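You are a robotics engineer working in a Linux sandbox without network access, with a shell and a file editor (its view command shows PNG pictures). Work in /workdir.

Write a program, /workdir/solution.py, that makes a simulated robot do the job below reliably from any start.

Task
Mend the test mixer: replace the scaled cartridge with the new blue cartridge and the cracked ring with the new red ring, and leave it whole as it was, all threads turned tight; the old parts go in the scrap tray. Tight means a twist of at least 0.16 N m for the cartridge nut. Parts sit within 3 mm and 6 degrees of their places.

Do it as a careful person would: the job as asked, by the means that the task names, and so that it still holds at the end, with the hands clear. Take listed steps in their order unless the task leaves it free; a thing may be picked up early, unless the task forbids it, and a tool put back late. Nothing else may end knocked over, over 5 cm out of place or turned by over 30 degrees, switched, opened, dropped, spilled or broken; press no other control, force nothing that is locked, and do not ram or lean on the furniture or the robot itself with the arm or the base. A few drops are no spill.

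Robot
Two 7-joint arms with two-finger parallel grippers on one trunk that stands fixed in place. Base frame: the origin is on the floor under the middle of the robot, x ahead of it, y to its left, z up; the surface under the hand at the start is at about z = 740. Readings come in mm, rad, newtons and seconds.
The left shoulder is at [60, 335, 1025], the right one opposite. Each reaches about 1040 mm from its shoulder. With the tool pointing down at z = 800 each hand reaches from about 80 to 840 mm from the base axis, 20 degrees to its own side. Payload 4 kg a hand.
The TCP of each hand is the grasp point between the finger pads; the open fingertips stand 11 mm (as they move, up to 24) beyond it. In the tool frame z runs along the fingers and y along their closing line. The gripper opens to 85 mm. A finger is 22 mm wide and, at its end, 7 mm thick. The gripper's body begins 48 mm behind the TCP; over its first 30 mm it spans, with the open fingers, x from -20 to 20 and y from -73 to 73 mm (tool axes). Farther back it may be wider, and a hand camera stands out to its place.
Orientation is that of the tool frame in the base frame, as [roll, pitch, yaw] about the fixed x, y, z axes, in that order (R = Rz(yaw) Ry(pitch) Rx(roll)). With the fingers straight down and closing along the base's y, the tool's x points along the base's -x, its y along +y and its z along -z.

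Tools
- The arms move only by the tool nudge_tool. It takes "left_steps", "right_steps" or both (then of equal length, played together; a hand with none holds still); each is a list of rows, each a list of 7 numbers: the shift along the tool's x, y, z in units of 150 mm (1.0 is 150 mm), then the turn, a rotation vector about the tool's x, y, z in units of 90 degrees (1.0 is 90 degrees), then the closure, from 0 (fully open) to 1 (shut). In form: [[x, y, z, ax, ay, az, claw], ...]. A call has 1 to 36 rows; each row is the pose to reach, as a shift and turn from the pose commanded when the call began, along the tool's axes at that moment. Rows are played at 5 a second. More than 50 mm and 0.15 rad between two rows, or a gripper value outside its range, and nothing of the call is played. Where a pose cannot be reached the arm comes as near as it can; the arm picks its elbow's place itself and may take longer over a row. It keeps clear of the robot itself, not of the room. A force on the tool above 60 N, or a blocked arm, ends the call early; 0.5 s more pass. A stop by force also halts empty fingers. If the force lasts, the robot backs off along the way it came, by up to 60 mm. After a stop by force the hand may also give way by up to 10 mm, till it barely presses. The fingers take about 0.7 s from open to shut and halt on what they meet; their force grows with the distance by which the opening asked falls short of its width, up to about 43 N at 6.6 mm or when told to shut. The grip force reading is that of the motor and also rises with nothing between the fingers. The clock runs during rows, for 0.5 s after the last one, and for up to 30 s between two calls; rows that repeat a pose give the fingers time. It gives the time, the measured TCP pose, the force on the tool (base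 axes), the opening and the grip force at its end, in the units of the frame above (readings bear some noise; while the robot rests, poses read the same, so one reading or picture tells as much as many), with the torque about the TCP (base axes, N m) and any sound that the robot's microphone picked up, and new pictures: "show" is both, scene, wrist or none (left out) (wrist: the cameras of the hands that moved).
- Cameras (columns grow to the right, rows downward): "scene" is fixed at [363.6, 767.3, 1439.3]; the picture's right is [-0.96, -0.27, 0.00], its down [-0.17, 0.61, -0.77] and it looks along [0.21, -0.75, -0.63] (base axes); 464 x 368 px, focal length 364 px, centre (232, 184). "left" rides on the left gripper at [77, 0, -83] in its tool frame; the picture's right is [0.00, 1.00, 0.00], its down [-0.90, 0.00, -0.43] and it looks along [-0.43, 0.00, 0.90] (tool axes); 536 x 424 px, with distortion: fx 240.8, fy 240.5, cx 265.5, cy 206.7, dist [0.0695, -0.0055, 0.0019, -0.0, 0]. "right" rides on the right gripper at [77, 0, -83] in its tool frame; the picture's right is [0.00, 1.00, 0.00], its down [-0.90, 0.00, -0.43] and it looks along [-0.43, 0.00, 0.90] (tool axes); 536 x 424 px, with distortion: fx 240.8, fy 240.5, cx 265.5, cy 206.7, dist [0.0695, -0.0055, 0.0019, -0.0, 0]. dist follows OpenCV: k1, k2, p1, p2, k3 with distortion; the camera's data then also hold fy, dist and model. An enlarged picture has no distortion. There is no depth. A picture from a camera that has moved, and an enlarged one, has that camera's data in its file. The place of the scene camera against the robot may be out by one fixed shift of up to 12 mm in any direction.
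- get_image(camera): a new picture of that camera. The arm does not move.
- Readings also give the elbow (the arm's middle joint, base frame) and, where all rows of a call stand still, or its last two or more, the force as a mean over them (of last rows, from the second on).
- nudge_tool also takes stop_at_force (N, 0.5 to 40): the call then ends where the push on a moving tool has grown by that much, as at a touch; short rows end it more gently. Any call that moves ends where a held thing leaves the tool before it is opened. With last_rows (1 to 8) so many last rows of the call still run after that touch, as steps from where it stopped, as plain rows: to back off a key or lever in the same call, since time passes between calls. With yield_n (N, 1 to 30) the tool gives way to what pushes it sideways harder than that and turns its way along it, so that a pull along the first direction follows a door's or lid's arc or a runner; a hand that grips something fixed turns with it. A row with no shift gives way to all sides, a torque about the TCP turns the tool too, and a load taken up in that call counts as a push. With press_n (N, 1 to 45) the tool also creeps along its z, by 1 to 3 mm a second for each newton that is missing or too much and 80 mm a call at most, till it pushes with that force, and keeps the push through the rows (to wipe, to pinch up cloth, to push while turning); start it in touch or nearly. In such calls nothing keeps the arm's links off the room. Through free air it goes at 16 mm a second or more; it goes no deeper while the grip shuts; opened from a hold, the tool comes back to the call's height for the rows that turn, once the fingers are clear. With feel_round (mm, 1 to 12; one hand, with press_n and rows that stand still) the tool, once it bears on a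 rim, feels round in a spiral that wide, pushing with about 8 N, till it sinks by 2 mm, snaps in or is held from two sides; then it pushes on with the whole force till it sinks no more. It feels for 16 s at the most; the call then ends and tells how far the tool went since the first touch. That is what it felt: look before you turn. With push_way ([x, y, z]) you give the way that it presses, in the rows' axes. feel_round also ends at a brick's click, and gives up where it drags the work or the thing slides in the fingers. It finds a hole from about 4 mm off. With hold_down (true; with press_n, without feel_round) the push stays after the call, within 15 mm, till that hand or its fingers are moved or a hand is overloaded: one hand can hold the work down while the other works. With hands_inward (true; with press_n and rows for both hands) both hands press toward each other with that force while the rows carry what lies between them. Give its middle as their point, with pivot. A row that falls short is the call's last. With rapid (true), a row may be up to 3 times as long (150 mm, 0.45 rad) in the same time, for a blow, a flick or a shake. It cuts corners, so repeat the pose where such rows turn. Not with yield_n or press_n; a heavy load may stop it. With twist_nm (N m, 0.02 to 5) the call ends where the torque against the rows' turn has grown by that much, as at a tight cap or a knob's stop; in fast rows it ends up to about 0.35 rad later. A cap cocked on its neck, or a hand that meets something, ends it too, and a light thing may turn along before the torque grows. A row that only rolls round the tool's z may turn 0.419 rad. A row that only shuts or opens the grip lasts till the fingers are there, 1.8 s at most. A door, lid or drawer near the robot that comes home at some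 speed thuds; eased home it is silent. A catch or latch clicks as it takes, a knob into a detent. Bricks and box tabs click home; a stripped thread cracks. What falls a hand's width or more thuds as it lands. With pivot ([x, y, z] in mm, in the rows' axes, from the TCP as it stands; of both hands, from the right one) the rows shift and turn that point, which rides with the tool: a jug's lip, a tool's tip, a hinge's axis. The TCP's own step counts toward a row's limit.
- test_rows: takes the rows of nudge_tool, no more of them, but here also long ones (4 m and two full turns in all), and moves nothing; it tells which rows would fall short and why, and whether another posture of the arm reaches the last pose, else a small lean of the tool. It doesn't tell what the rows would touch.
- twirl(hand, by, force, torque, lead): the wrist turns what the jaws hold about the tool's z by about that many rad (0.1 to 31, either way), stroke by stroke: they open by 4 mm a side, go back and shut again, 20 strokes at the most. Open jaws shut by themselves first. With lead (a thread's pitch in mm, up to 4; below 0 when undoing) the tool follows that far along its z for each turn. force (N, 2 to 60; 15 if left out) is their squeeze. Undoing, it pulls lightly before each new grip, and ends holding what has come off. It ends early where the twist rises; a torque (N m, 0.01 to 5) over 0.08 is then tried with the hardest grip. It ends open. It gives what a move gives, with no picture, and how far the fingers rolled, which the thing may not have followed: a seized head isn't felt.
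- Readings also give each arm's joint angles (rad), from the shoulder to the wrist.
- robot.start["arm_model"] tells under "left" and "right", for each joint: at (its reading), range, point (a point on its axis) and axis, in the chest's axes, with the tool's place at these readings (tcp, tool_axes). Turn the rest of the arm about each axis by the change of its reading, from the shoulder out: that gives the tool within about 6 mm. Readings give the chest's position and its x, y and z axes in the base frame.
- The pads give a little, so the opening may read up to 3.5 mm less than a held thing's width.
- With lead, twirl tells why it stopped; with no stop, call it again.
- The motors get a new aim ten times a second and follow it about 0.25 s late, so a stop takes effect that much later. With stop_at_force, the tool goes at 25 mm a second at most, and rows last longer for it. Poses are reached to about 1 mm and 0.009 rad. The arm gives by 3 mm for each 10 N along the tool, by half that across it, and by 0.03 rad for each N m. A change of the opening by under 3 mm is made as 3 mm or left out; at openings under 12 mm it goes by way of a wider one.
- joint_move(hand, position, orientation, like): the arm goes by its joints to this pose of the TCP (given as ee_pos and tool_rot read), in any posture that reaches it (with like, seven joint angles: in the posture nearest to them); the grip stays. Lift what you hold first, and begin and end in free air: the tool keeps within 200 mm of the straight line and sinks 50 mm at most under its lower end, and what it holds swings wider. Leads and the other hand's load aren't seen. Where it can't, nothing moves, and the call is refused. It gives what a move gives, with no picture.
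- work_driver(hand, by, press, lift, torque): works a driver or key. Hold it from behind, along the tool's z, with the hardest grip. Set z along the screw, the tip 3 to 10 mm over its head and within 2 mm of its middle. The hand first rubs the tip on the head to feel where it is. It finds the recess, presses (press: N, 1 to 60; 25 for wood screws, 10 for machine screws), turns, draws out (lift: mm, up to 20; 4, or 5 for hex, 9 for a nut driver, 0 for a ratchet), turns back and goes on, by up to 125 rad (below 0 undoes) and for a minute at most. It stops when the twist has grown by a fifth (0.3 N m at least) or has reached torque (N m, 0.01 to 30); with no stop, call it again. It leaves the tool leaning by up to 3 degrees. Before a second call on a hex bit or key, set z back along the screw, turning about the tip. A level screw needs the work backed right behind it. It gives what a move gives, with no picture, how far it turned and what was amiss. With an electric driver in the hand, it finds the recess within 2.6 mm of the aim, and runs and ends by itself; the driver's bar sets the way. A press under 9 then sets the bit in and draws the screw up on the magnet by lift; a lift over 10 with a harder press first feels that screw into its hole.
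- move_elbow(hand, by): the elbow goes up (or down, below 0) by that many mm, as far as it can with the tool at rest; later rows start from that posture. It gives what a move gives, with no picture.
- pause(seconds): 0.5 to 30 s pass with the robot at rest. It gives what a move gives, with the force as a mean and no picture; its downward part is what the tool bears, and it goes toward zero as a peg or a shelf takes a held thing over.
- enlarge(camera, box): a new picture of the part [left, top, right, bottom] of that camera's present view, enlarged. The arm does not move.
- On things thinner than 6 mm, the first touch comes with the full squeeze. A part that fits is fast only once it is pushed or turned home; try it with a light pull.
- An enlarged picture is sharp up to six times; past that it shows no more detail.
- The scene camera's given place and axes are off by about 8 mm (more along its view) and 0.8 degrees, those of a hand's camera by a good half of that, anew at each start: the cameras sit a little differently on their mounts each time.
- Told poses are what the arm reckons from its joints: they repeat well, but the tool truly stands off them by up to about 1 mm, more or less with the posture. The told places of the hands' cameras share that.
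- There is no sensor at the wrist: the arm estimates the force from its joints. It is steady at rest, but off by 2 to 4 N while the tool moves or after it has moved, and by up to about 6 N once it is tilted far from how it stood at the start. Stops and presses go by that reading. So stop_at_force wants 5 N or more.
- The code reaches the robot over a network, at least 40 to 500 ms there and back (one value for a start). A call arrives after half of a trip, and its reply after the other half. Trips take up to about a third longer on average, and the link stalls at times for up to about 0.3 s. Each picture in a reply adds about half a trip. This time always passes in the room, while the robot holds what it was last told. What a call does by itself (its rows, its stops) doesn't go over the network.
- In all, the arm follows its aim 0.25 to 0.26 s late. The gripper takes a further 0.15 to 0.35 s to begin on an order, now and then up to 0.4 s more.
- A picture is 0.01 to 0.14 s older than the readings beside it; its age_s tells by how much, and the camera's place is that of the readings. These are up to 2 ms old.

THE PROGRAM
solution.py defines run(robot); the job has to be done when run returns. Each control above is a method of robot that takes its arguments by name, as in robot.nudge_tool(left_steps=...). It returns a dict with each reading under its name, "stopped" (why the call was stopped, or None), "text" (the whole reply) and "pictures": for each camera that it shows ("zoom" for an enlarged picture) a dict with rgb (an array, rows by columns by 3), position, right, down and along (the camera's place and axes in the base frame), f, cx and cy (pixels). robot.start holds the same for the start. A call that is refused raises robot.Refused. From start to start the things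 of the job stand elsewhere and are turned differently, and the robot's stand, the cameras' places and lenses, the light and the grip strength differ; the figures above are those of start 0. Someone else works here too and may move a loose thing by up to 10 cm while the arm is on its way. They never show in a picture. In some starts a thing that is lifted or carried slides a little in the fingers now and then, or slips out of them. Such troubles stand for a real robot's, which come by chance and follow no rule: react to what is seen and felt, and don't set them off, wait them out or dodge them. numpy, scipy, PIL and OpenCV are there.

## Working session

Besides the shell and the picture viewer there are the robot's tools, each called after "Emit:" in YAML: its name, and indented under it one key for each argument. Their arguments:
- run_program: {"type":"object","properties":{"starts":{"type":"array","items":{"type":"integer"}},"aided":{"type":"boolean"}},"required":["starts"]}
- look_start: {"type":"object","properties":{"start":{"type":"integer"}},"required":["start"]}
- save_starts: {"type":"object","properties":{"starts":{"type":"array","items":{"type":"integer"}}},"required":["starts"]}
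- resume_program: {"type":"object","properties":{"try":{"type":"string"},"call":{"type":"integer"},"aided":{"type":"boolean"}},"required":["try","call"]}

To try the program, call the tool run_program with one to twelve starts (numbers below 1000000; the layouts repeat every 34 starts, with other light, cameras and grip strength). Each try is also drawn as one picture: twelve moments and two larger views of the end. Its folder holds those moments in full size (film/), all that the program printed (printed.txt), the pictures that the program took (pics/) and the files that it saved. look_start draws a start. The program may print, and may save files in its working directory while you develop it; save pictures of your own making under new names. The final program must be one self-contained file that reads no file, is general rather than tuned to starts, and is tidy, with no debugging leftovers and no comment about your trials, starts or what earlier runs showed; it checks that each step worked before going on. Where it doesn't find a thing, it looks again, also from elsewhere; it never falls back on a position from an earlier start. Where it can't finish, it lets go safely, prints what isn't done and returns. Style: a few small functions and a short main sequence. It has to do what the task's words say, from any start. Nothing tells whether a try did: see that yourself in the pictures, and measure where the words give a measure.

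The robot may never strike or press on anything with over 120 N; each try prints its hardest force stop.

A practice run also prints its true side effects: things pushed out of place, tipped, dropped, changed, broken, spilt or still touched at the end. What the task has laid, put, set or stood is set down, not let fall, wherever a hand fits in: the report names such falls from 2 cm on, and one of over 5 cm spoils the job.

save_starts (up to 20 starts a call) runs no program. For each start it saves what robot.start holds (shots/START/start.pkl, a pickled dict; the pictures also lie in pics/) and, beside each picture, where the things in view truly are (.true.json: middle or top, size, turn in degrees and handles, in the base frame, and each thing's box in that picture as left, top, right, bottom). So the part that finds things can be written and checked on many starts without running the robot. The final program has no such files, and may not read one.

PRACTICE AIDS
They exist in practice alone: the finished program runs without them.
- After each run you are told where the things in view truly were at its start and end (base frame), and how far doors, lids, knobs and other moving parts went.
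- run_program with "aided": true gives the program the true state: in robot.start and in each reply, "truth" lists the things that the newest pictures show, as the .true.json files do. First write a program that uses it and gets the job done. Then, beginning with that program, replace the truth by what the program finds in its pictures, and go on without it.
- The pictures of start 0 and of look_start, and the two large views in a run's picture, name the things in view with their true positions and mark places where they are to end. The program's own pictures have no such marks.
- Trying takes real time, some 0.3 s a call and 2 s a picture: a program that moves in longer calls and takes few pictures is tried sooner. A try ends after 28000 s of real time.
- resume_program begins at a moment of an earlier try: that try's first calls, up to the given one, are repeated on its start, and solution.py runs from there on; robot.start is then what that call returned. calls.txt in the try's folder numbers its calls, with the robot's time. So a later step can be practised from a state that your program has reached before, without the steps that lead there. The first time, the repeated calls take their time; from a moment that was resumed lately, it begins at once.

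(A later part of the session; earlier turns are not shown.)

```bash
cd /workdir && sed -n 275,325p runs/027_start10/log.txt | cut -c1-260; echo; sed -n 330,380p runs/027_start14/log.txt | cut -c1-260
```

```text
[214  415.1]     nudge r 3  p [380.5 100.9 803.5] F [-1.8 -0.6  0.9] Tz 0.17 w 69.4 j [ 0.4  1.2 -1.2  1.5  1.1  1.3  1.6] 
[215  418.3]     nudge r 13 {'stop_at_force': 7.0} p [380.8 101.  773.4] F [-1.9  0.6 -0.1] Tz -0.05 w 69.4 j [ 0.4  1.2 -1.2  1.5  1.2  1.3  1.6] 
[216  420.5]     nudge r 2  p [380.8 101.  773.5] F [-1.8  0.7  0.3] Tz -0.05 w 47.9 j [ 0.4  1.2 -1.2  1.5  1.2  1.3  1.6] 
[217  422.4]     nudge r 6  p [380.7 101.  813.6] F [-0.9  0.5 -0.9] Tz 0.06 w 47.9 j [ 0.4  1.2 -1.3  1.5  1.1  1.3  1.6] 
[217  422.4] bring_over right
[218  424.1]     nudge r 5  p [379.9 100.7 965.8] F [-2.  -0.7 -4.1] Tz 0.01 w 47.9 j [ 0.4  1.  -1.4  1.2  1.   1.6  1.7] 
[219  426.7]     nudge r 10  p [629.5 -51.3 966.3] F [-0.4  0.4 -1.6] Tz 0.05 w 55.8 j [ 0.1  1.1 -1.3  0.8  1.   1.7  2. ] 
[219  426.7] TOSSED cartridge nut
[219  426.7] TROUBLE the cartridge nut slipped out of the fingers
[219  426.7] search cartridge nut
[220  429.2]     nudge r 9  p [ 655.4  -37.8 1060.2] F [-1.2  0.2 -1. ] Tz 0.11 w 55.8 j [ 0.3  1.  -1.1  0.3  1.   1.9  1.3] 
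[221  429.2] pick_out right right cartridge nut
[222  429.2]   see 58 r cartridge nut  score 0.24 (0.26 0.19 0.25 0.24 0.19 0.20) p [632.05 -90.08 758.22] axis [0. 0. 1.] yaw 21.6 moved [-15.45   4.92  -1.66] ERR [   0.07  -43.04 -106.78] true tilt/yaw [13.  0.] 1.1s
[223  429.2]   see 59 r cartridge nut ASKEW score 0.70 (0.76 0.49 0.76 0.50 0.72 0.48) p [635.11 -53.41 859.14] axis [-0.02  0.19  0.98] yaw -176.2 moved [ 5.39 -3.71 -0.75] ERR [ 2.76 -2.91 -6.21] true tilt/yaw [13.  0.] 1.1s
[223  429.2] fit cartridge nut blue cartridge
[223  429.2] lay_aside cartridge nut
[223  429.2]   plan cartridge nut left lean -0.00 rolls 1.96 2.09 [634.47 -46.94 891.81] [380.   100.   773.31] 0.1s
[223  429.2] take cartridge nut
[223  429.2]   plan cartridge nut left lean -0.00 rolls 1.96 2.09 [634.47 -46.94 891.81] [380.   100.   773.31] 0.1s
[224  436.2]     nudge r 14  p [ 329.3 -429.8 1080.3] F [-0.6 -0.6  0.8] Tz 0.09 w 55.8 j [-1.4  0.8 -2.1  1.8  0.7  1.7  1.5] 
[225  440.3]     nudge l 16  p [634.1 -46.8 956.5] F [1.2 0.5 0.5] Tz -0.04 w 69.7 j [ 0.4  1.  -0.5  0.7  0.2  1.4  1.1] 
[226  441.4]     nudge l 2  p [633.9 -46.8 949.4] F [ 0.8 -0.3 -0.2] Tz 0.06 w 69.7 j [ 0.4  1.  -0.5  0.7  0.2  1.4  1.1] 
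[227  441.4]   see 60 l cartridge nut ASKEW score 0.68 (0.74 0.44) p [628.83 -48.84 865.02] axis [0.15 0.17 0.97] yaw -176.6 moved [-6.28  4.56  5.88] ERR [-0.42  1.27 -0.46] true tilt/yaw [13.  0.] 0.5s
[227  441.4]   plan cartridge nut NONE
[227  441.4] TROUBLE no hand can take the cartridge nut where it has to go
[227  441.4] fit cartridge nut blue cartridge
[227  441.4] lay_aside cartridge nut
[227  441.4]   plan cartridge nut NONE
[227  441.4] TROUBLE the cartridge nut can't be stood on the table
[227  441.4] search cartridge nut
[228  443.4]     nudge l 2  p [634.  -46.2 953.3] F [0.9 0.4 0.3] Tz -0.02 w 69.7 j [ 0.4  1.  -0.5  0.7  0.2  1.4  1.1] 
[229  447.2]     nudge l 16  p [ 330.4  430.6 1080.4] F [1.7 0.2 0.3] Tz 0.09 w 69.7 j [-0.8 -0.  -0.4  1.8 -0.   1.4  2.5] 
[230  450.8]     nudge r 14  p [ 655.6  -34.6 1060.2] F [-2.7 -1.2 -1.1] Tz 0.12 w 55.8 j [ 0.3  1.  -1.2  0.3  1.1  1.9  2. ] 
[231  450.8] pick_out right right cartridge nut
[232  450.8]   see 62 r cartridge nut  score 0.30 (0.32 0.27 0.27 0.30 0.23 0.20) p [649.63 -74.71 762.47] axis [ 0. -0.  1.] yaw 3.5 moved [-12.87   2.79   2.58] ERR [  17.65  -27.74 -102.53] true tilt/yaw [13.  0.] 1.0s
[233  450.8]   see 63 r cartridge nut ASKEW score 0.58 (0.63 0.53 0.63 0.50 0.64 0.50) p [640.81 -49.58 858.17] axis [-0.14  0.1   0.99] yaw 178.4 moved [11.1   0.12 -7.72] ERR [ 6.31 -0.86 -7.09] true tilt/yaw [13.  0.] 1.1s
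[234  455.4]     nudge r 5  p [ 543.7   17.7 1060.3] F [-0.8 -0.3 -1.2] Tz 0.06 w 55.8 j [ 0.3  1.  -1.3  0.7  1.   1.9  1.7] 
[235  455.4] pick_out right right cartridge nut
[236  455.4]   see 65 r cartridge nut ASKEW score 0.34 (0.22 0.18 0.35 0.18 0.40 0.25) p [715.5  -98.02 761.  ] axis [ 0.58 -0.74 -0.34] yaw 137.6 moved [-1.77  1.76 -3.6 ] ERR [  93.97  -64.34 -128.07] true tilt/yaw [13.  0.] 1.1s
[237  455.4]   see 66 r cartridge nut ASKEW score 0.31 (0.33 0.19 0.37 0.21 0.23 0.20) p [725.55 -64.14 742.4 ] axis [-0.16 -0.97  0.15] yaw -26.8 moved [ -6.61   0.97 -22.2 ] ERR [  90.62  -34.68 -137.83] true tilt/yaw [13.  0.] 1.1s
[238  455.4]   see 67 r cartridge nut ASKEW score 0.67 (0.71 0.34 0.71 0.33 0.73 0.31) p [629.   -52.16 865.16] axis [0.16 0.17 0.97] yaw -173.9 moved [-0.71 -2.46 -0.73] ERR [-0.15 -2.16 -0.32] true tilt/yaw [13.  0.] 1.2s
[238  455.4] fit cartridge nut blue cartridge
[238  455.4] lay_aside cartridge nut
[238  455.4]   plan cartridge nut NONE
[238  455.4] TROUBLE the cartridge nut can't be stood on the table
[239  461.6]     nudge r 2  p [ 544.1   17.5 1060.1] F [-0.6  0.1 -1.4] Tz 0.07 w 69.7 j [ 0.3  1.  -1.3  0.7  1.   1.9  1.8] 
[240  462.6]     nudge r 2  p [ 544.1   17.5 1060.1] F [-0.6 -0.1 -1.4] Tz 0.06 w 69.7 j [ 0.3  1.  -1.3  0.7  1.   1.9  1.8] 
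[241  464.1]     nudge l 2  p [ 330.9  430.3 1080.4] F [1.5 0.3 0.4] Tz 0.00 w 83.6 j [-0.8 -0.  -0.4  1.8 -0.   1.4  2.5] 
[242  465.1]     nudge l 2  p [ 330.9  430.3 1080.4] F [1.5 0.4 0.4] Tz 0.02 w 83.6 j [-0.8 -0.  -0.4  1.8 -0.   1.4  2.5] 
[242  465.1] END errors [ 2.28  0.1   9.36 -0.02  0.04  0.01] [-0.16 -2.28  2.62 -0.    0.02  0.1 ] body [629.71 -49.7  851.88] real 760 s pics 67

[264  526.6]     nudge r 6  p [379.6   0.2 812.9] F [ 1.5  0.9 -1.1] Tz 0.03 w 48.0 j [ 0.3  0.8 -0.8  1.8  0.7  0.9  1.7] 
[264  526.6] bring_over right
[265  528.3]     nudge r 5  p [379.1   0.6 965.6] F [ 0.7  0.2 -1.6] Tz 0.01 w 48.0 j [ 0.2  0.6 -0.9  1.6  0.5  1.2  1.9] 
[266  530.5]     nudge r 8  p [629.8 -50.9 965.8] F [0.3 0.8 0.1] Tz 0.00 w 56.4 j [ 0.2  1.  -0.7  0.8  0.6  1.6  2.2] 
[266  530.5]       TEXT heard: thud, thud KEY
[266  530.5] TOSSED cartridge nut
[266  530.5] TROUBLE the cartridge nut slipped out of the fingers
[266  530.5] search cartridge nut
[267  533.0]     nudge r 9  p [ 656.   -37.3 1060.5] F [ 0.1 -0.1 -1.5] Tz -0.13 w 56.4 j [ 0.4  1.  -0.6  0.4  0.5  1.8  1.3] 
[267  533.0]       TEXT heard: thud, thud, thud, thud KEY
[268  533.0] pick_out right right cartridge nut
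[269  533.0]   see 64 cartridge nut nothing 3
[270  536.3]     nudge r 5  p [ 544.4   17.8 1060.2] F [ 1.  -0.1 -0.9] Tz -0.05 w 56.4 j [ 0.4  0.8 -0.7  0.7  0.5  1.7  1.2] 
[271  536.3] pick_out right right cartridge nut
[272  536.3]   see 66 cartridge nut nothing 3
[273  540.4]     nudge r 8  p [ 787.2   12.3 1060.9] F [ 1.   0.8 -0.4] Tz -0.17 w 56.4 j [ 0.4  1.  -0.6  0.3  0.5  1.3  1.3] 
[274  540.4] pick_out right right cartridge nut
[275  540.4]   see 68 cartridge nut nothing 3
[276  543.2]     nudge r 7  p [ 719.6 -193.7 1059.7] F [ 1.6 -0.2 -0.4] Tz 0.00 w 56.4 j [ 0.1  1.  -0.6  0.4  0.5  1.7  1.3] 
[277  543.2] pick_out right right cartridge nut
[278  543.2]   see 70 r cartridge nut ASKEW score 0.59 (0.64 0.00 0.65 0.00 0.65 0.00) p [630.07 -46.97 839.19] axis [ 0.16 -0.08  0.98] yaw 171.9 moved [  0.32   2.26 -26.6 ] ERR [1363.87 -421.33  819.92] true tilt/yaw [ 99. -23.] 0.8s
[279  548.0]     nudge r 13  p [ 329.8 -430.1 1079.9] F [ 1.7 -0.1  0.5] Tz 0.13 w 56.4 j [-1.2 -0.  -0.8  1.8 -0.   1.4  2.5] 
[280  551.5]     nudge l 13  p [ 719.6  193.  1059.3] F [-0.5  0.7 -0.2] Tz 0.01 w 49.1 j [ 0.1  1.  -0.5  0.3  0.5  1.8  1.4] 
[281  551.5] pick_out left left cartridge nut
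[282  551.5]   see 72 cartridge nut nothing 3
[283  555.8]     nudge l 13  p [ 330.   429.6 1080.1] F [-0.2  1.9 -0.2] Tz -0.08 w 49.1 j [-1.1 -0.  -0.7  1.8 -0.   1.4  2.5] 
[284  558.2]     nudge r 8  p [ 428.1 -188.2 1059.6] F [-0.5  0.6 -0.1] Tz 0.06 w 56.4 j [-0.2  0.3 -0.8  1.6  0.2  1.4  1.2] 
[285  558.2] pick_out right right cartridge nut
[286  558.2]   see 74 cartridge nut nothing 3
[287  562.1]     nudge r 8  p [ 330.1 -430.  1079.6] F [ 0.8  1.9 -0.5] Tz 0.13 w 56.4 j [-0.9 -0.  -0.5  1.8 -0.   1.4  2.5] 
[288  564.5]     nudge l 8  p [ 428.2  187.8 1060.2] F [-0.9  1.7  1.1] Tz 0.04 w 49.1 j [-0.2  0.3 -0.8  1.6  0.2  1.4  1.2] 
[289  564.5] pick_out left left cartridge nut
[290  564.5]   see 76 cartridge nut nothing 3
[291  567.6]     nudge l 8  p [ 329.3  430.1 1079.7] F [-0.4  0.4  0.5] Tz 0.04 w 49.1 j [-0.8 -0.  -0.4  1.8 -0.   1.4  2.5] 
[292  571.3]     nudge r 14  p [ 810.3 -382.4 1059.7] F [-0.8  0.3 -1. ] Tz -0.12 w 56.4 j [-0.1  1.  -0.4  0.3  0.4  1.5  1.4] 
[293  571.3] pick_out right right cartridge nut
[294  571.3]   see 78 cartridge nut nothing 3
[295  574.0]     nudge r 7  p [ 589.2 -456.5 1059.8] F [ 1.6  0.1 -0.9] Tz 0.12 w 56.4 j [-0.5  0.6 -0.5  1.   0.3  1.6  1.3] 
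[296  574.0] pick_out right right cartridge nut
[297  574.0]   see 80 cartridge nut nothing 3
[298  577.2]     nudge r 9  p [ 329.3 -429.3 1079.9] F [ 3.2  0.5 -0.7] Tz 0.01 w 56.4 j [-1.  -0.  -0.6  1.8 -0.   1.4  2.5] 
[299  579.8]     nudge l 9  p [ 589.3  456.6 1059.8] F [-0.8  0.1 -0.4] Tz 0.02 w 49.1 j [-0.4  0.6 -0.4  1.   0.2  1.6  1.3] 
[300  579.8] pick_out left left cartridge nut
[301  579.8]   see 82 cartridge nut nothing 3
[301  579.8] fit cartridge nut blue cartridge
[301  579.8] lay_aside cartridge nut
[301  579.8]   plan cartridge nut NONE
[301  579.8] TROUBLE the cartridge nut can't be stood on the table
[301  579.8] search cartridge nut
[302  583.4]     nudge l 9  p [ 329.   429.8 1079.8] F [-2.1  0.7 -0.1] Tz 0.14 w 49.1 j [-0.9 -0.  -0.5  1.8 -0.   1.4  2.5] 
[303  587.6]     nudge r 17  p [ 657.6  -33.1 1059.2] F [ 0.5 -0.1  0.4] Tz 0.06 w 56.4 j [ 0.4  0.9 -0.4  0.4  0.3  1.8  0.1] 
```

```bash
cd /workdir && for s in 5 7 13 1 19; do echo "== $s"; grep -n "TOSS\|TROUBLE" runs/027_start$s/log.txt | cut -c1-160; done
```

```text
== 5
46:[ 49   86.2] TOSSED lever
47:[ 49   86.2] TROUBLE the lever slipped out of the fingers
177:[146  293.8] TOSSED cartridge nut
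178:[146  293.8] TROUBLE the cartridge nut slipped out of the fingers
290:[226  449.4] TOSSED blue cartridge
291:[226  449.4] TROUBLE the blue cartridge slipped out of the fingers
333:[266  504.2] TROUBLE the blue cartridge is not to be seen
425:[334  636.9] TOSSED cartridge nut
426:[334  636.9] TROUBLE the cartridge nut slipped out of the fingers
538:[410  873.0] TOSSED shroud
539:[410  873.0] TROUBLE the shroud slipped out of the fingers
590:[444  939.0] TOSSED lever
591:[444  939.0] TROUBLE the lever slipped out of the fingers
== 7
61:[ 61   98.8] TOSSED lever
62:[ 61   98.8] TROUBLE the lever slipped out of the fingers
175:[150  280.0] TOSSED cartridge nut
176:[150  280.0] TROUBLE the cartridge nut slipped out of the fingers
251:[202  376.5] TOSSED blue cartridge
252:[202  376.5] TROUBLE the blue cartridge slipped out of the fingers
292:[240  433.5] TROUBLE the blue cartridge is not to be seen
330:[276  494.7] TROUBLE the blue cartridge is not to be seen
523:[416  837.2] TOSSED lever
524:[416  837.2] TROUBLE the lever slipped out of the fingers
== 13
47:[ 50   85.7] TOSSED lever
48:[ 50   85.7] TROUBLE the lever slipped out of the fingers
71:[ 65  139.2] TROUBLE the left arm fell short
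234:[186  386.6] TOSSED scaled cartridge
235:[186  386.6] TROUBLE the scaled cartridge slipped out of the fingers
311:[238  473.2] TOSSED cartridge nut
312:[238  473.2] TROUBLE the cartridge nut slipped out of the fingers
351:[264  510.0] TROUBLE the fingers do not get round the cartridge nut
429:[320  611.4] TROUBLE the fingers do not get round the cartridge nut
509:[375  815.9] TROUBLE the fingers missed the red ring, or caught more
== 1
76:[ 71  136.4] TOSSED shroud
77:[ 71  136.4] TROUBLE the shroud slipped out of the fingers
243:[191  396.1] TROUBLE the fingers missed the blue cartridge, or caught more
259:[198  409.9] TROUBLE no hand can take the blue cartridge where it has to go
309:[233  477.1] TOSSED cartridge nut
310:[233  477.1] TROUBLE the cartridge nut slipped out of the fingers
== 19
51:[ 52   93.0] TOSSED lever
52:[ 52   93.0] TROUBLE the lever slipped out of the fingers
154:[130  265.1] TOSSED cartridge nut
155:[130  265.1] TROUBLE the cartridge nut slipped out of the fingers
202:[162  322.3] TOSSED blue cartridge
203:[162  322.3] TROUBLE the blue cartridge slipped out of the fingers
308:[238  556.3] TOSSED red ring
309:[238  556.3] TROUBLE the red ring slipped out of the fingers
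362:[275  618.2] TOSSED shroud
363:[275  618.2] TROUBLE the shroud slipped out of the fingers
404:[304  672.2] TROUBLE the cartridge nut does not show where it should be
```

```bash
cd /workdir && sed -n 289,345p runs/027_start5/log.txt | grep -v nudge | cut -c1-260; echo; sed -n 310,430p runs/027_start13/log.txt | grep -v "nudge.*[0-9] $" | grep -v "\] $" | cut -c1-260
```

```text
[226  449.4] TOSSED blue cartridge
[226  449.4] TROUBLE the blue cartridge slipped out of the fingers
[226  449.4] search blue cartridge
[228  451.9] pick_out right right blue cartridge
[229  451.9]   see 58 r blue cartridge ASKEW score 0.26 (0.32 0.25 0.30 0.24 0.31 0.24) p [626.32 -49.15 852.08] axis [-0.13  0.14  0.98] yaw 160.8 moved [-3.07  0.81  0.34] ERR [-23.26   6.45  -4.6 ] true tilt/yaw [ 39. -94.] 1.8s
[231  455.8] pick_out right right blue cartridge
[232  455.8]   see 60 r blue cartridge ASKEW score 0.26 (0.32 0.13 0.27 0.25 0.21 0.15) p [ 663.04 -106.1   769.11] axis [ 0.82 -0.5  -0.26] yaw 173.0 moved [-0.94  2.15 -8.13] ERR [  46.04  -72.22 -129.58] true tilt/yaw [ 39. -94.] 0.9s
[233  455.8]   see 61 r blue cartridge  score 0.17 (0.18 0.12 0.15 0.16 0.20 0.17) p [ 686.77 -145.58  757.4 ] axis [ 0.81  0.59 -0.  ] yaw 140.5 moved [ 4.85  5.   -0.1 ] ERR [  69.1   -74.44 -132.62] true tilt/yaw [ 39. -94.] 0.7s
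[234  455.8]   see 62 r blue cartridge ASKEW score 0.25 (0.31 0.20 0.31 0.21 0.31 0.18) p [628.59 -45.75 854.96] axis [-0.16  0.01  0.99] yaw -175.1 moved [-0.8   4.21  3.23] ERR [-21.96   5.74  -1.55] true tilt/yaw [ 39. -94.] 1.4s
[236  462.0] pick_out right right blue cartridge
[237  462.0]   see 64 blue cartridge nothing 3
[239  464.6] pick_out right right blue cartridge
[240  464.6]   see 66 blue cartridge nothing 3
[243  473.1] pick_out left left blue cartridge
[244  473.1]   see 68 blue cartridge nothing 3
[247  479.6] pick_out right right blue cartridge
[248  479.6]   see 70 r blue cartridge ASKEW score 0.32 (0.38 0.22 0.37 0.22 0.27 0.21) p [703.97 -24.9  769.14] axis [ 0.98  0.16 -0.13] yaw -169.2 moved [-13.16  -0.12  11.64] ERR [  92.18   31.52 -125.32] true tilt/yaw [ 39. -94.] 0.8s
[249  479.6]   see 71 r blue cartridge  score 0.24 (0.28 0.23 0.27 0.24 0.29 0.22) p [710.67 -35.68 756.85] axis [1.   0.03 0.  ] yaw -28.1 moved [-5.83 -0.68 -0.65] ERR [  99.6    16.45 -133.1 ] true tilt/yaw [ 39. -94.] 0.9s
[250  479.6]   see 72 r blue cartridge ASKEW score 0.32 (0.26 0.22 0.38 0.26 0.38 0.22) p [752.09 -53.28 748.  ] axis [-0.05  0.99  0.1 ] yaw 60.9 moved [-2.91  0.22 -9.5 ] ERR [ 105.25   31.45 -138.63] true tilt/yaw [ 39. -94.] 0.8s
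[251  479.6]   see 73 r blue cartridge ASKEW score 0.31 (0.32 0.25 0.32 0.26 0.37 0.26) p [635.04 -52.08 862.76] axis [-0.59 -0.12  0.8 ] yaw -176.5 moved [ 5.64 -2.12 -2.98] ERR [-30.07  -5.05  -0.18] true tilt/yaw [ 39. -94.] 1.2s
[254  489.4] pick_out left left blue cartridge
[255  489.4]   see 75 blue cartridge nothing 3
[258  495.9] pick_out right right blue cartridge
[259  495.9]   see 77 blue cartridge nothing 3
[261  498.6] pick_out right right blue cartridge
[262  498.6]   see 79 blue cartridge nothing 3
[265  504.2] pick_out left left blue cartridge
[266  504.2]   see 81 blue cartridge nothing 3
[266  504.2] TROUBLE the blue cartridge is not to be seen
[266  504.2] search blue cartridge
[269  511.4] pick_out right right blue cartridge
[270  511.4]   see 83 r blue cartridge ASKEW score 0.19 (0.23 0.13 0.25 0.16 0.23 0.14) p [639.35 -57.21 867.02] axis [-0.12  0.46  0.88] yaw -172.0 moved [ 9.96 -7.25  8.28] ERR [-9.66  9.28  6.96] true tilt/yaw [ 39. -94.] 1.5s
[272  515.0] pick_out right right blue cartridge
[273  515.0]   see 85 r blue cartridge  score 0.14 (0.17 0.14 0.13 0.08 0.10 0.10) p [ 667.9  -132.39  755.95] axis [-0.69  0.72  0.  ] yaw 116.7 moved [ 2.32  5.69 -1.55] ERR [  -0.64  -56.92 -134.02] true tilt/yaw [ 39. -94.] 1.5s
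[274  515.0]   see 86 r blue cartridge  score 0.28 (0.31 0.27 0.31 0.26 0.31 0.28) p [624.35 -36.77 864.64] axis [-0.01 -0.    1.  ] yaw -172.8 moved [-5.05 13.19 -1.09] ERR [-20.94  14.1    8.59] true tilt/yaw [ 39. -94.] 1.9s
[276  521.3] pick_out right right blue cartridge
[277  521.3]   see 88 r blue cartridge ASKEW score 0.41 (0.47 0.36 0.00 0.00 0.00 0.00) p [633.66 -38.51 851.93] axis [ 0.21 -0.31  0.93] yaw 173.4 moved [ 4.26 11.45  0.19] ERR [-4.34  2.01 -6.55] true tilt/yaw [ 39. -94.] 0.5s

[238  473.2]       TEXT heard: thud KEY
[238  473.2] TOSSED cartridge nut
[238  473.2] TROUBLE the cartridge nut slipped out of the fingers
[238  473.2] search cartridge nut
[240  475.6] pick_out right right cartridge nut
[241  475.6]   see 55 r cartridge nut  score 0.81 (0.81 0.81 0.64 0.64 0.41 0.40) p [ 420.01 -171.47  773.41] axis [ 0. -0. -1.] yaw 178.3 moved [ 0.01 -1.47 -2.59] ERR [ 2.08 -0.53 -2.59] true tilt/yaw [180. -46.] 1.1s
[242  475.6]   see 56 cartridge nut nothing 3
[242  475.6] fit cartridge nut blue cartridge
[242  475.6] lay_aside cartridge nut
[242  475.6]   plan cartridge nut NONE
[242  475.6]   plan cartridge nut right lean 2.15 rolls 2.00 1.56 [ 419.7  -183.47  766.  ] [ 459.09 -292.22  776.58] 0.5s
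[242  475.6] take cartridge nut
[242  475.6]   plan cartridge nut right lean 2.15 rolls 2.00 1.56 [ 419.7  -183.47  766.  ] [ 459.09 -292.22  776.58] 0.5s
[245  484.1]   see 57 r cartridge nut ASKEW score 0.79 (0.85 0.78) p [ 418.52 -170.01  771.95] axis [ 0.01  0.11 -0.99] yaw 177.0 moved [-1.5   1.46 -4.18] ERR [ 0.66  2.99 -3.94] true tilt/yaw [180. -46.] 0.4s
[245  484.1]   plan cartridge nut right lean -2.50 rolls 1.82 1.57 [ 416.78 -160.95  772.94] [ 460.67 -311.45  773.17] 0.6s
[249  490.4]   see 58 cartridge nut nothing 1
[249  490.4] search cartridge nut
[252  494.2] pick_out right right cartridge nut
[253  494.2]   see 60 r cartridge nut  score 0.73 (0.78 0.73 0.62 0.35 0.26 0.29) p [ 419.48 -170.99  773.18] axis [-0.  0. -1.] yaw 177.4 moved [-0.52 -0.99 -2.82] ERR [ 1.43  0.05 -2.82] true tilt/yaw [180. -46.] 1.1s
[253  494.2]   plan cartridge nut right lean 2.15 rolls 2.02 1.56 [ 418.9  -182.93  765.89] [ 459.09 -292.22  776.58] 0.4s
[256  499.8]   see 61 r cartridge nut ASKEW score 0.80 (0.86 0.79) p [ 418.33 -170.1   771.73] axis [ 0.01  0.11 -0.99] yaw 176.5 moved [-1.15  0.89 -4.36] ERR [ 0.52  2.88 -4.16] true tilt/yaw [180. -46.] 0.4s
[256  499.8]   plan cartridge nut right lean -2.50 rolls 1.83 1.57 [ 416.68 -161.04  772.92] [ 460.67 -311.45  773.17] 0.5s
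[260  506.2]   see 62 cartridge nut nothing 1
[260  506.2] search cartridge nut
[263  510.0] pick_out right right cartridge nut
[264  510.0]   see 64 r cartridge nut  score 0.73 (0.76 0.73 0.63 0.36 0.32 0.28) p [ 419.19 -170.76  773.43] axis [-0.  0. -1.] yaw 177.6 moved [-0.81 -0.76 -2.57] ERR [ 1.1   0.25 -2.57] true tilt/yaw [180. -46.] 1.2s
[264  510.0] TROUBLE the fingers do not get round the cartridge nut
[264  510.0] fit cartridge nut blue cartridge
[264  510.0] lay_aside cartridge nut
[264  510.0]   plan cartridge nut NONE
[264  510.0]   plan cartridge nut right lean 2.15 rolls 2.02 4.72 [ 418.65 -182.72  765.95] [ 460.45 -307.82  776.58] 0.5s
[264  510.0] take cartridge nut
[264  510.0]   plan cartridge nut right lean 2.15 rolls 2.02 4.72 [ 418.65 -182.72  765.95] [ 460.45 -307.82  776.58] 0.6s
[267  517.1]   see 65 r cartridge nut ASKEW score 0.79 (0.85 0.78) p [ 418.51 -170.16  771.68] axis [ 0.    0.11 -0.99] yaw 177.5 moved [-0.68  0.6  -4.44] ERR [ 0.54  2.91 -4.2 ] true tilt/yaw [180. -46.] 0.5s
[267  517.1]   plan cartridge nut right lean 2.35 rolls 4.71 4.72 [ 413.82 -160.28  771.72] [ 460.58 -310.04  774.78] 0.5s
[272  526.6]   see 66 r cartridge nut ASKEW score 0.71 (0.77 0.61) p [ 418.43 -170.67  774.48] axis [ 0.12  0.05 -0.99] yaw 177.2 moved [-0.08 -0.51 -4.1 ] ERR [ 2.63  1.18 -1.36] true tilt/yaw [180. -46.] 0.5s
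[272  526.6]   plan cartridge nut right lean -2.50 rolls 3.34 4.71 [ 427.53 -168.54  773.53] [ 458.67 -288.61  773.17] 0.5s
[276  533.4]   see 67 r cartridge nut  score 0.52 (0.00 0.52) p [ 415.01 -172.07  775.55] axis [ 0.11  0.05 -0.99] yaw 177.6 moved [-3.42 -1.41 -3.35] ERR [-0.93 -0.25 -0.31] true tilt/yaw [180. -46.] 0.6s
[280  542.0] bring_over right
[284  548.5]   see 68 r cartridge nut  score 0.72 (0.76 0.72) p [ 458.6  -286.53  836.33] axis [ 0.1  -0.99 -0.11] yaw -94.5 moved [ 1.37 -4.63 -0.06] ERR [ 0.34 -1.34 -2.6 ] true tilt/yaw [  97. -170.] 0.5s
[284  548.5] set_down right
[285  556.1]     nudge r 31 {'stop_at_force': 7.0} p [ 458.  -282.2  770.3] F [3.  1.  3.4] Tz -0.25 w 48.1 j [ 1.4  1.7  1.5  1.7 -0.7  1.2 -1.4] STOP stopped in row 31 (right hand): the force on the tool changed by as much as was asked; the commanded
[285  556.1] let_go right cartridge nut
[288  559.4]   see 69 r cartridge nut  score 0.65 (0.66 0.65) p [ 456.57 -280.59  761.71] axis [ 0.13 -0.99  0.01] yaw 98.4 moved [-1.34  1.53 -2.89] ERR [-0.11 -1.44 -2.12] true tilt/yaw [  89. -174.] 0.3s
[288  559.4]   plan cartridge nut right lean -0.90 rolls 4.65 2.02 [ 460.02 -307.16  776.07] [ 380.78 -151.18  766.9 ] 0.4s
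[288  559.4] take cartridge nut
[288  559.4]   plan cartridge nut right lean -0.90 rolls 4.65 2.02 [ 460.02 -307.16  776.07] [ 380.78 -151.18  766.9 ] 0.4s
[292  566.4]   see 70 cartridge nut nothing 1
[292  566.4] search cartridge nut
[295  571.8] pick_out right right cartridge nut
[296  571.8]   see 72 r cartridge nut  score 0.74 (0.74 0.72 0.76 0.74 0.74 0.72) p [ 456.99 -280.69  761.31] axis [ 0.13 -0.99  0.01] yaw -82.6 moved [-5.85 -3.07 -3.29] ERR [ 0.27 -1.54 -2.48] true tilt/yaw [  89. -174.] 1.0s
[297  571.8]   see 73 r cartridge nut  score 0.75 (0.76 0.73 0.78 0.75 0.78 0.75) p [ 456.36 -280.79  761.39] axis [ 0.13 -0.99  0.01] yaw -87.5 moved [ 8.86 -1.29 -3.21] ERR [-0.35 -1.65 -2.41] true tilt/yaw [  89. -174.] 1.1s
[297  571.8]   plan cartridge nut right lean -0.90 rolls 4.65 2.02 [ 459.78 -307.34  776.11] [ 380.78 -151.18  766.9 ] 0.7s
[300  580.1]   see 74 cartridge nut nothing 1
[300  580.1] search cartridge nut
[303  585.5] pick_out right right cartridge nut
[304  585.5]   see 76 r cartridge nut  score 0.74 (0.76 0.73 0.77 0.74 0.76 0.73) p [ 456.89 -280.7   762.4 ] axis [ 0.13 -0.99  0.01] yaw -81.3 moved [-5.95 -3.09 -2.2 ] ERR [ 0.18 -1.55 -1.38] true tilt/yaw [  89. -174.] 0.9s
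[304  585.5]   plan cartridge nut right lean -0.90 rolls 4.65 2.02 [ 460.29 -307.24  776.14] [ 380.78 -151.18  766.9 ] 0.6s
[307  592.5]   see 77 cartridge nut nothing 1
[307  592.5] search cartridge nut
[310  597.9] pick_out right right cartridge nut
[311  597.9]   see 79 r cartridge nut  score 0.73 (0.74 0.72 0.75 0.72 0.76 0.73) p [ 457.12 -280.75  763.01] axis [ 0.13 -0.99  0.01] yaw -85.1 moved [-3.22 -3.14 -1.59] ERR [ 0.41 -1.6  -0.78] true tilt/yaw [  89. -174.] 1.0s
[312  597.9]   see 80 r cartridge nut  score 0.74 (0.75 0.72 0.75 0.74 0.75 0.74) p [ 456.3  -280.9   761.25] axis [ 0.13 -0.99  0.01] yaw -79.4 moved [ 8.8  -1.4  -3.35] ERR [-0.41 -1.75 -2.56] true tilt/yaw [  89. -174.] 1.0s
[312  597.9]   plan cartridge nut right lean -0.90 rolls 4.65 2.02 [ 459.7  -307.46  776.09] [ 380.78 -151.18  766.9 ] 0.7s
[315  606.1]   see 81 cartridge nut nothing 1
[315  606.1] search cartridge nut
[318  611.4] pick_out right right cartridge nut
[319  611.4]   see 83 r cartridge nut  score 0.75 (0.75 0.73 0.75 0.73 0.76 0.75) p [ 456.99 -280.9   762.65] axis [ 0.13 -0.99  0.01] yaw -77.2 moved [-5.85 -3.28 -1.95] ERR [ 0.32 -1.75 -1.13] true tilt/yaw [  89. -174.] 1.0s
[320  611.4]   see 84 r cartridge nut  score 0.75 (0.77 0.73 0.78 0.75 0.76 0.73) p [ 456.3  -281.05  761.21] axis [ 0.13 -0.99  0.01] yaw -84.6 moved [ 8.8  -1.55 -3.39] ERR [-0.4  -1.9  -2.59] true tilt/yaw [  89. -174.] 0.9s
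[320  611.4] TROUBLE the fingers do not get round the cartridge nut
[320  611.4] fit cartridge nut blue cartridge
```

```bash
cd /workdir && sed -n 225,275p runs/027_start1/log.txt | cut -c1-240; echo; sed -n 495,520p runs/027_start13/log.txt | cut -c1-240; echo;  sed -n 396,412p runs/027_start19/log.txt | cut -c1-240
```

```text
[180  373.2] lay_aside blue cartridge
[180  373.2]   plan blue cartridge NONE
[180  373.2]   plan blue cartridge right lean 1.85 rolls 1.68 1.55 [ 456.57 -220.02  790.87] [356.68 -17.02 773.07] 0.4s
[180  373.2] take blue cartridge
[180  373.2]   plan blue cartridge right lean 1.85 rolls 1.68 1.55 [ 456.57 -220.02  790.87] [356.68 -17.02 773.07] 0.4s
[181  379.2]     nudge l 15  p [ 330.6  431.  1081.1] F [ 0.1 -0.1  0.3] Tz 0.05 w 49.2 j [-0.1 -0.1  0.3  1.8  0.   1.4  2.4] 
[182  381.9]     nudge r 10  p [ 456.5 -219.5  868.3] F [ 1.  -0.3 -1.3] Tz -0.06 w 55.2 j [-0.8  0.9 -1.1  2.   0.4  0.7  1.3] 
[183  381.9]   see 51 r blue cartridge ASKEW score 0.74 (0.80 0.33) p [ 456.91 -219.91  777.07] axis [ 0.04 -0.23 -0.97] yaw 90.0 moved [  3.45 -20.57 -12.5 ] ERR [-1.09  1.09 37.07] true tilt/yaw [  0. -62.] 0.5s
[183  381.9]   plan blue cartridge right lean 2.15 rolls 1.79 1.56 [ 457.34 -235.32  800.48] [373.8  -33.66 771.06] 0.5s
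[184  384.7]     nudge r 4  p [ 457.5 -235.   877.8] F [ 1.3 -0.8 -0.8] Tz -0.06 w 55.2 j [-1.   1.  -1.2  2.   0.3  0.7  1.4] 
[185  384.7]   see 52 r blue cartridge ASKEW score 0.77 (0.83 0.00) p [ 457.12 -221.2   777.71] axis [ 0.02 -0.02 -1.  ] yaw 82.6 moved [  0.21  -1.3  -29.02] ERR [-0.88 -0.2  37.71] true tilt/yaw [  0. -62.] 0.4s
[185  384.7]   plan blue cartridge right lean 2.15 rolls 1.93 1.56 [ 455.59 -234.82  798.53] [373.8  -33.66 771.06] 0.6s
[186  387.2]     nudge r 3  p [ 456.3 -234.9  875.5] F [ 2.2  0.7 -1.8] Tz 0.07 w 55.2 j [-1.1  1.2 -1.2  2.   0.2  0.6  1.5] 
[187  387.2]   see 53 r blue cartridge ASKEW score 0.73 (0.79 0.39) p [ 457.28 -221.74  777.63] axis [-0.  0. -1.] yaw 77.7 moved [  0.17  -0.54 -30.33] ERR [-0.72 -0.74 37.63] true tilt/yaw [  0. -62.] 0.4s
[188  389.4]     nudge r 4  p [ 454.9 -234.1  838.2] F [ 0.3  0.6 -0.2] Tz -0.18 w 55.2 j [-1.1  1.3 -1.2  2.   0.3  0.5  1.5] 
[189  390.6]     nudge r 2  p [ 455.4 -235.3  838.2] F [ 0.3  1.4 -0.5] Tz -0.03 w 55.2 j [-1.1  1.3 -1.2  2.   0.3  0.5  1.5] 
[190  394.4]     nudge r 16 {'stop_at_force': 7.0} p [ 455.6 -235.2  798.7] F [ 0.9 -0.5 -0.2] Tz -0.08 w 55.2 j [-1.1  1.4 -1.1  2.   0.3  0.5  1.6] 
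[191  396.1]     nudge r 2  p [ 455.5 -235.2  798.8] F [ 0.7 -0.5  0. ] Tz -0.10 w 21.6 j [-1.1  1.4 -1.1  2.   0.3  0.5  1.6] 
[191  396.1] TROUBLE the fingers missed the blue cartridge, or caught more
[192  397.6]     nudge r 2  p [ 455.5 -235.2  798.8] F [ 0.7 -0.5 -0.2] Tz -0.10 w 33.6 j [-1.1  1.4 -1.1  2.   0.3  0.5  1.6] 
[192  397.6] fit blue cartridge mixer body
[192  397.6] lay_aside blue cartridge
[192  397.6]   plan blue cartridge NONE
[192  397.6]   plan blue cartridge right lean -2.15 rolls 1.04 2.14 [ 447.25 -212.6   798.29] [ 459.5  -108.85  771.06] 0.6s
[192  397.6] take blue cartridge
[192  397.6]   plan blue cartridge right lean -2.15 rolls 1.04 2.14 [ 447.25 -212.6   798.29] [ 459.5  -108.85  771.06] 0.6s
[193  400.8]     nudge r 3  p [ 455.2 -234.8  863.3] F [ 1.9 -0.8 -2.3] Tz 0.04 w 55.7 j [-1.1  1.2 -1.2  2.   0.3  0.6  1.5] 
[194  406.0]     nudge r 18  p [ 447.6 -212.9  875.6] F [ 1.2 -2.2 -0.1] Tz 0.10 w 55.7 j [1.7 1.  1.1 2.2 0.5 0.4 1.1] 
[195  406.0]   see 54 blue cartridge nothing 1
[195  406.0] search blue cartridge
[196  409.9]     nudge r 11  p [ 486.  -213.3 1060.6] F [ 2.2 -0.2 -2.1] Tz -0.19 w 55.7 j [ 0.8  0.4  0.8  1.4 -0.3  1.4  1.7] 
[197  409.9] pick_out right right blue cartridge
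[198  409.9]   see 56 r blue cartridge  score 0.76 (0.77 0.76 0.20 0.18 0.15 0.00) p [ 456.61 -221.75  741.54] axis [0. 0. 1.] yaw 0.6 moved [-0.89 -1.75  1.54] ERR [-1.39 -0.75  1.54] true tilt/yaw [  0. -62.] 1.4s
[198  409.9]   plan blue cartridge NONE
[198  409.9] TROUBLE no hand can take the blue cartridge where it has to go
[198  409.9] fit blue cartridge mixer body
[198  409.9]   plan blue cartridge right lean -0.00 rolls 3.41 3.41 [ 456.7  -221.62  780.74] [629.44  -0.03 891.57] 0.2s
[198  409.9]   plan blue cartridge right lean -0.00 rolls 3.41 3.41 [ 456.7  -221.62  780.74] [629.44  -0.03 891.57] 0.2s
[199  416.8]     nudge r 13  p [630.1  -0.1 922.3] F [ 0.1 -0.5 -1.9] Tz -0.08 w 85.1 j [ 0.8  1.1  0.9  0.7 -0.8  1.6  0. ] 
[200  416.8]   see 57 r mixer body  score 0.72 (0.76 0.72) p [629.59  -0.61 852.48] axis [-0. -0.  1.] yaw -179.8 moved [ 0.15 -0.59  0.1 ] 0.6s
[200  416.8] take blue cartridge
[200  416.8]   plan blue cartridge right lean -0.00 rolls 3.41 3.41 [ 456.7  -221.62  780.74] [629.44  -0.03 891.57] 0.1s
[201  420.4]     nudge r 9  p [ 456.7 -221.4  889.6] F [ 1.6 -1.4 -2. ] Tz 0.01 w 55.2 j [ 1.   0.6  1.1  1.9 -0.7  1.1  0.4] 
[202  421.5]     nudge r 2  p [ 457.3 -222.1  857.4] F [ 1.1 -1.7 -1.2] Tz -0.05 w 55.2 j [ 1.   0.7  1.1  1.9 -0.7  1.   0.5] 
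[203  421.5]   see 58 r blue cartridge  score 0.73 (0.73 0.73) p [ 457.94 -220.99  741.07] axis [ 0. -0.  1.] yaw -0.2 moved [ 1.33  0.76 -0.47] ERR [-0.06  0.01  1.07] true tilt/yaw [  0. -62.] 0.6s
[204  423.8]     nudge r 4  p [ 457.9 -221.4  820.2] F [ 1.7 -2.4  0.1] Tz -0.19 w 55.2 j [ 0.9  0.8  1.   2.  -0.8  0.9  0.5] 
[205  427.7]     nudge r 16 {'stop_at_force': 7.0} p [ 459.  -220.9  780.4] F [ 1.3 -0.8 -1.1] Tz 0.02 w 55.2 j [ 0.9  0.8  0.9  2.  -0.9  0.8  0.6] 
[206  429.2]     nudge r 2  p [ 459.  -220.8  780.6] F [ 1.2 -1.1 -0.9] Tz 0.04 w 34.7 j [ 0.9  0.8  0.9  2.  -0.9  0.8  0.6] 
[207  431.2]     nudge r 6  p [ 458.2 -221.7  820.1] F [-0.2 -0.4 -3. ] Tz -0.13 w 34.7 j [ 0.9  0.8  1.   2.  -0.8  0.9  0.5] 
[207  431.2] bring_over right
[208  432.7]     nudge r 4  p [ 458.  -221.7  918.1] F [ 1.9 -0.3 -2.5] Tz -0.17 w 34.7 j [ 1.   0.6  1.2  1.8 -0.6  1.1  0.4] 

[364  793.7]   plan red ring left lean 0.16 rolls 0.63 0.54 [491.36   5.93 766.76] [626.72  -0.12 917.39] 0.2s
[365  795.5]     nudge r 2  p [629.6   0.6 950.4] F [0.2 1.4 0. ] Tz -0.10 w 63.2 j [ 0.6  1.   0.3  0.6 -0.3  1.6 -1.7] 
[366  800.5]     nudge r 22  p [ 409.4 -315.4 1045.6] F [ 0.1  1.8 -1.6] Tz -0.07 w 63.2 j [-0.1  0.1 -0.1  1.7  0.   1.3  1.3] 
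[367  802.9]     nudge r 9  p [ 329.1 -429.9 1080.4] F [-0.6  1.2 -1.8] Tz 0.00 w 63.2 j [-0.3 -0.1  0.1  1.8  0.   1.4  2.5] 
[368  806.7]     nudge l 16  p [627.5   0.3 974.3] F [ 0.7  0.4 -0.5] Tz -0.08 w 85.1 j [-2.4 -0.8 -2.6  0.9 -0.3  1.4  2.8] 
[369  806.7]   see 92 l cartridge nut  score 0.61 (0.61 0.61) p [630.25  -0.47 854.08] axis [0. 0. 1.] yaw -179.9 moved [ 0.18 -0.35 -0.56] ERR [ 0.25 -0.47  0.08] true tilt/yaw [   0. -150.] 0.3s
[369  806.7] take red ring
[369  806.7]   plan red ring left lean 0.16 rolls 0.63 0.54 [491.36   5.93 766.76] [626.72  -0.12 917.39] 0.1s
[370  808.8]     nudge l 5  p [490.9   6.6 915.7] F [1.1 0.2 0.2] Tz 0.07 w 54.5 j [-2.1 -0.6 -2.6  1.5 -0.3  1.   2.8] 
[371  810.2]     nudge l 4  p [491.5   6.7 834.7] F [ 0.9 -0.1  1.1] Tz -0.06 w 54.5 j [-2.2 -0.7 -2.6  1.6 -0.4  0.8  2.8] 
[372  810.2]   see 93 l red ring  score 0.81 (0.82 0.81) p [495.01   5.73 739.14] axis [0. 0. 1.] yaw 2.4 moved [ 0.32 -0.14 -0.87] ERR [ 1.01 -0.27 -0.86] true tilt/yaw [   0. -126.] 0.3s
[373  812.2]     nudge l 5  p [491.2   5.9 780.8] F [ 0.7  0.1 -0.2] Tz 0.11 w 54.5 j [-2.2 -0.8 -2.6  1.6 -0.4  0.6  2.9] 
[374  814.0]     nudge l 6 {'stop_at_force': 7.0} p [491.2   5.6 766.8] F [ 1.1 -0.4  0.2] Tz 0.06 w 54.5 j [-2.2 -0.9 -2.7  1.6 -0.5  0.6  2.9] 
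[375  815.9]     nudge l 2  p [491.1   5.5 766.9] F [ 1.2 -0.5  0.4] Tz 0.09 w 0.0 j [-2.2 -0.9 -2.7  1.6 -0.5  0.6  2.9] 
[375  815.9] TROUBLE the fingers missed the red ring, or caught more
[376  817.3]     nudge l 2  p [491.1   5.5 766.9] F [ 1.1 -0.5  0.4] Tz 0.09 w 12.0 j [-2.2 -0.9 -2.7  1.6 -0.5  0.6  2.9] 
[376  817.3] fit red ring cartridge nut
[376  817.3]   plan red ring left lean 0.40 rolls 0.70 0.54 [485.84   5.35 767.75] [620.87  -0.13 918.38] 0.2s
[376  817.3]   plan red ring left lean 0.40 rolls 0.70 0.54 [485.84   5.35 767.75] [620.87  -0.13 918.38] 0.2s
[377  819.6]     nudge l 6  p [492.8   5.8 960.1] F [ 0.4 -0.5 -0.6] Tz -0.04 w 85.1 j [-2.1 -0.6 -2.5  1.4 -0.3  1.1  2.8] 
[378  821.4]     nudge l 5  p [621.4  -0.5 976.9] F [1.7 2.  0.2] Tz -0.20 w 85.1 j [-2.2 -0.7 -2.5  1.2 -0.3  1.   2.8] 
[379  821.4]   see 94 l cartridge nut  score 0.65 (0.67 0.65) p [630.78  -0.41 853.03] axis [-0.  0.  1.] yaw -179.9 moved [ 0.71 -0.3  -1.61] ERR [ 0.78 -0.41 -0.97] true tilt/yaw [   0. -150.] 0.3s
[379  821.4] take red ring
[379  821.4]   plan red ring left lean 0.40 rolls 0.70 0.54 [485.84   5.35 767.75] [620.87  -0.13 918.38] 0.1s
[380  823.5]     nudge l 5  p [486.1   5.5 917.6] F [ 0.7  2.6 -0.5] Tz -0.31 w 54.5 j [-1.9 -0.6 -2.4  1.7 -0.2  0.7  2.6] 
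[381  824.8]     nudge l 4  p [486.3   6.3 835.3] F [0.1 0.2 0.2] Tz -0.05 w 54.5 j [-2.  -0.7 -2.5  1.8 -0.3  0.4  2.6] 

[299  665.7]     nudge r 2  p [ 519.9 -200.3  779. ] F [ 0.7 -0.9 -0.7] Tz 0.09 w 70.0 j [ 0.1  0.7 -0.2  1.8  0.1  0.6  1. ] 
[300  667.3]     nudge r 5  p [ 520.5 -200.2  838. ] F [ 1.9  1.4 -0.7] Tz -0.03 w 70.0 j [ 0.1  0.6 -0.2  1.7  0.1  0.8  1. ] 
[301  667.3]   see 82 r shroud  score 0.68 (0.68 0.68) p [ 519.5  -199.87  739.11] axis [ 0. -0.  1.] yaw -104.2 moved [-0.5   0.13 -0.89] ERR [-0.5  -0.87 -0.89] true tilt/yaw [  0. -88.] 0.6s
[301  667.3]   plan shroud right lean -0.08 rolls 2.10 2.00 [ 519.42 -200.35  780.07] [680.07 -50.54 892.08] 0.2s
[301  667.3]   plan shroud right lean -0.08 rolls 2.10 2.00 [ 519.42 -200.35  780.07] [680.07 -50.54 892.08] 0.2s
[302  669.9]     nudge r 4  p [ 520.4 -199.7  949.6] F [-0.7  0.2 -1.5] Tz -0.10 w 85.2 j [ 0.1  0.5 -0.2  1.6  0.   1.1  1. ] 
[303  672.2]     nudge r 7  p [680.7 -49.4 970.2] F [ 1.   0.4 -1.5] Tz 0.01 w 85.2 j [ 0.4  1.  -0.2  0.4  0.1  1.7  1.1] 
[304  672.2]   see 83 r cartridge nut ASKEW score 0.49 (0.55 0.48) p [680.66 -45.05 854.37] axis [-0.02 -0.22  0.98] yaw 178.8 moved [0.59 5.09 0.3 ] ERR [0.66 4.95 0.37] true tilt/yaw [ 0. 11.] 0.5s
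[304  672.2] TROUBLE the cartridge nut does not show where it should be
[304  672.2] fit shroud cartridge nut
[304  672.2]   plan shroud right lean -0.08 rolls 3.41 3.31 [ 519.11 -199.97  780.08] [679.68 -50.24 892.08] 0.2s
[304  672.2]   plan shroud right lean -0.08 rolls 3.41 3.31 [ 519.11 -199.97  780.08] [679.68 -50.24 892.08] 0.2s
[305  676.4]     nudge r 12  p [679.5 -51.  972.5] F [ 1.1  0.5 -0.8] Tz -0.01 w 85.2 j [ 0.4  0.9  0.   0.6  0.   1.5 -0.2] 
[306  676.4]   see 84 r cartridge nut  score 0.51 (0.55 0.51) p [679.35 -50.54 852.09] axis [-0.  0.  1.] yaw 179.9 moved [-0.72 -0.41 -1.97] ERR [-0.65 -0.54 -1.91] true tilt/yaw [ 0. 11.] 0.5s
[306  676.4] take shroud
[306  676.4]   plan shroud right lean -0.08 rolls 3.41 3.31 [ 519.11 -199.97  780.08] [679.68 -50.24 892.08] 0.1s
[307  679.5]     nudge r 7  p [ 518.4 -199.7  943.2] F [ 0.3 -0.1 -1. ] Tz -0.09 w 76.0 j [ 0.3  0.4  0.   1.6  0.   1.  -0.3] 
```

```bash
cd /workdir && grep -n "blue cartridge" runs/027_start1/log.txt | head -12 | cut -c1-300; sed -n 520,530p runs/027_start13/log.txt | cut -c1-260; python3 dev/vw.py 027_start13 70 58 93 95 027_start1 51 52 027_start19 83 84
```

```text
24:[ 33   50.6] pick_out left left blue cartridge
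25:[ 34   50.6]   see 18 l blue cartridge ASKEW score 0.22 (0.28 0.21 0.15 0.12 0.14 0.12) p [ 458.25 -217.73  767.77] axis [-0.22  0.89  0.41] yaw 5.6 moved [ 10.75 -27.73  27.77] ERR [ 0.25  3.27 27.77] true tilt/yaw [  0. -62.] 1.2s
26:[ 35   50.6]   see 19 l blue cartridge ASKEW score 0.63 (0.56 0.18 0.66 0.60 0.69 0.17) p [ 453.46 -199.33  772.03] axis [ 0.17 -0.7  -0.7 ] yaw 93.8 moved [-18.29 -10.35  14.53] ERR [-4.54 21.67 32.03] true tilt/yaw [  0. -62.] 0.7s
224:[180  373.2] fit blue cartridge mixer body
225:[180  373.2] lay_aside blue cartridge
226:[180  373.2]   plan blue cartridge NONE
227:[180  373.2]   plan blue cartridge right lean 1.85 rolls 1.68 1.55 [ 456.57 -220.02  790.87] [356.68 -17.02 773.07] 0.4s
228:[180  373.2] take blue cartridge
229:[180  373.2]   plan blue cartridge right lean 1.85 rolls 1.68 1.55 [ 456.57 -220.02  790.87] [356.68 -17.02 773.07] 0.4s
232:[183  381.9]   see 51 r blue cartridge ASKEW score 0.74 (0.80 0.33) p [ 456.91 -219.91  777.07] axis [ 0.04 -0.23 -0.97] yaw 90.0 moved [  3.45 -20.57 -12.5 ] ERR [-1.09  1.09 37.07] true tilt/yaw [  0. -62.] 0.5s
233:[183  381.9]   plan blue cartridge right lean 2.15 rolls 1.79 1.56 [ 457.34 -235.32  800.48] [373.8  -33.66 771.06] 0.5s
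235:[185  384.7]   see 52 r blue cartridge ASKEW score 0.77 (0.83 0.00) p [ 457.12 -221.2   777.71] axis [ 0.02 -0.02 -1.  ] yaw 82.6 moved [  0.21  -1.3  -29.02] ERR [-0.88 -0.2  37.71] true tilt/yaw [  0. -62.] 0.4s
[381  824.8]     nudge l 4  p [486.3   6.3 835.3] F [0.1 0.2 0.2] Tz -0.05 w 54.5 j [-2.  -0.7 -2.5  1.8 -0.3  0.4  2.6] 
[382  824.8]   see 95 red ring nothing 1
[382  824.8] search red ring
[383  826.2]     nudge l 2  p [486.3   5.7 870. ] F [0.9 0.4 0.1] Tz -0.19 w 54.5 j [-1.9 -0.7 -2.4  1.8 -0.3  0.5  2.6] 
[384  828.8]     nudge l 10  p [ 518.4  -12.5 1059.8] F [ 0.4 -0.3  0.7] Tz -0.05 w 54.5 j [-2.2 -0.7 -2.3  0.9 -0.5  1.7  1.8] 
[385  828.8] pick_out left left red ring
[386  828.8]   see 97 l red ring  score 0.84 (0.84 0.84) p [461.07  96.78 739.44] axis [0. 0. 1.] yaw -0.1 moved [ 1.07 -0.72 -0.56] ERR [ 0.07 -0.22 -0.56] true tilt/yaw [   0. -122.] 0.2s
[387  828.8]   see 98 red ring nothing 3
[387  828.8]   plan red ring left lean -0.00 rolls 2.63 2.10 [461.08  96.79 765.31] [630.07  -0.12 915.94] 0.1s
[388  832.7]     nudge l 10  p [461.   97.1 867.9] F [ 0.4 -0.7 -0.2] Tz -0.08 w 54.5 j [-2.  -0.8 -2.1  1.7 -0.7  1.1  1.2] 
[389  833.7]     nudge l 2  p [461.2  96.6 832.8] F [ 0.6 -1.  -0.7] Tz 0.01 w 54.5 j [-2.1 -0.8 -2.1  1.7 -0.8  1.   1.3] 
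```

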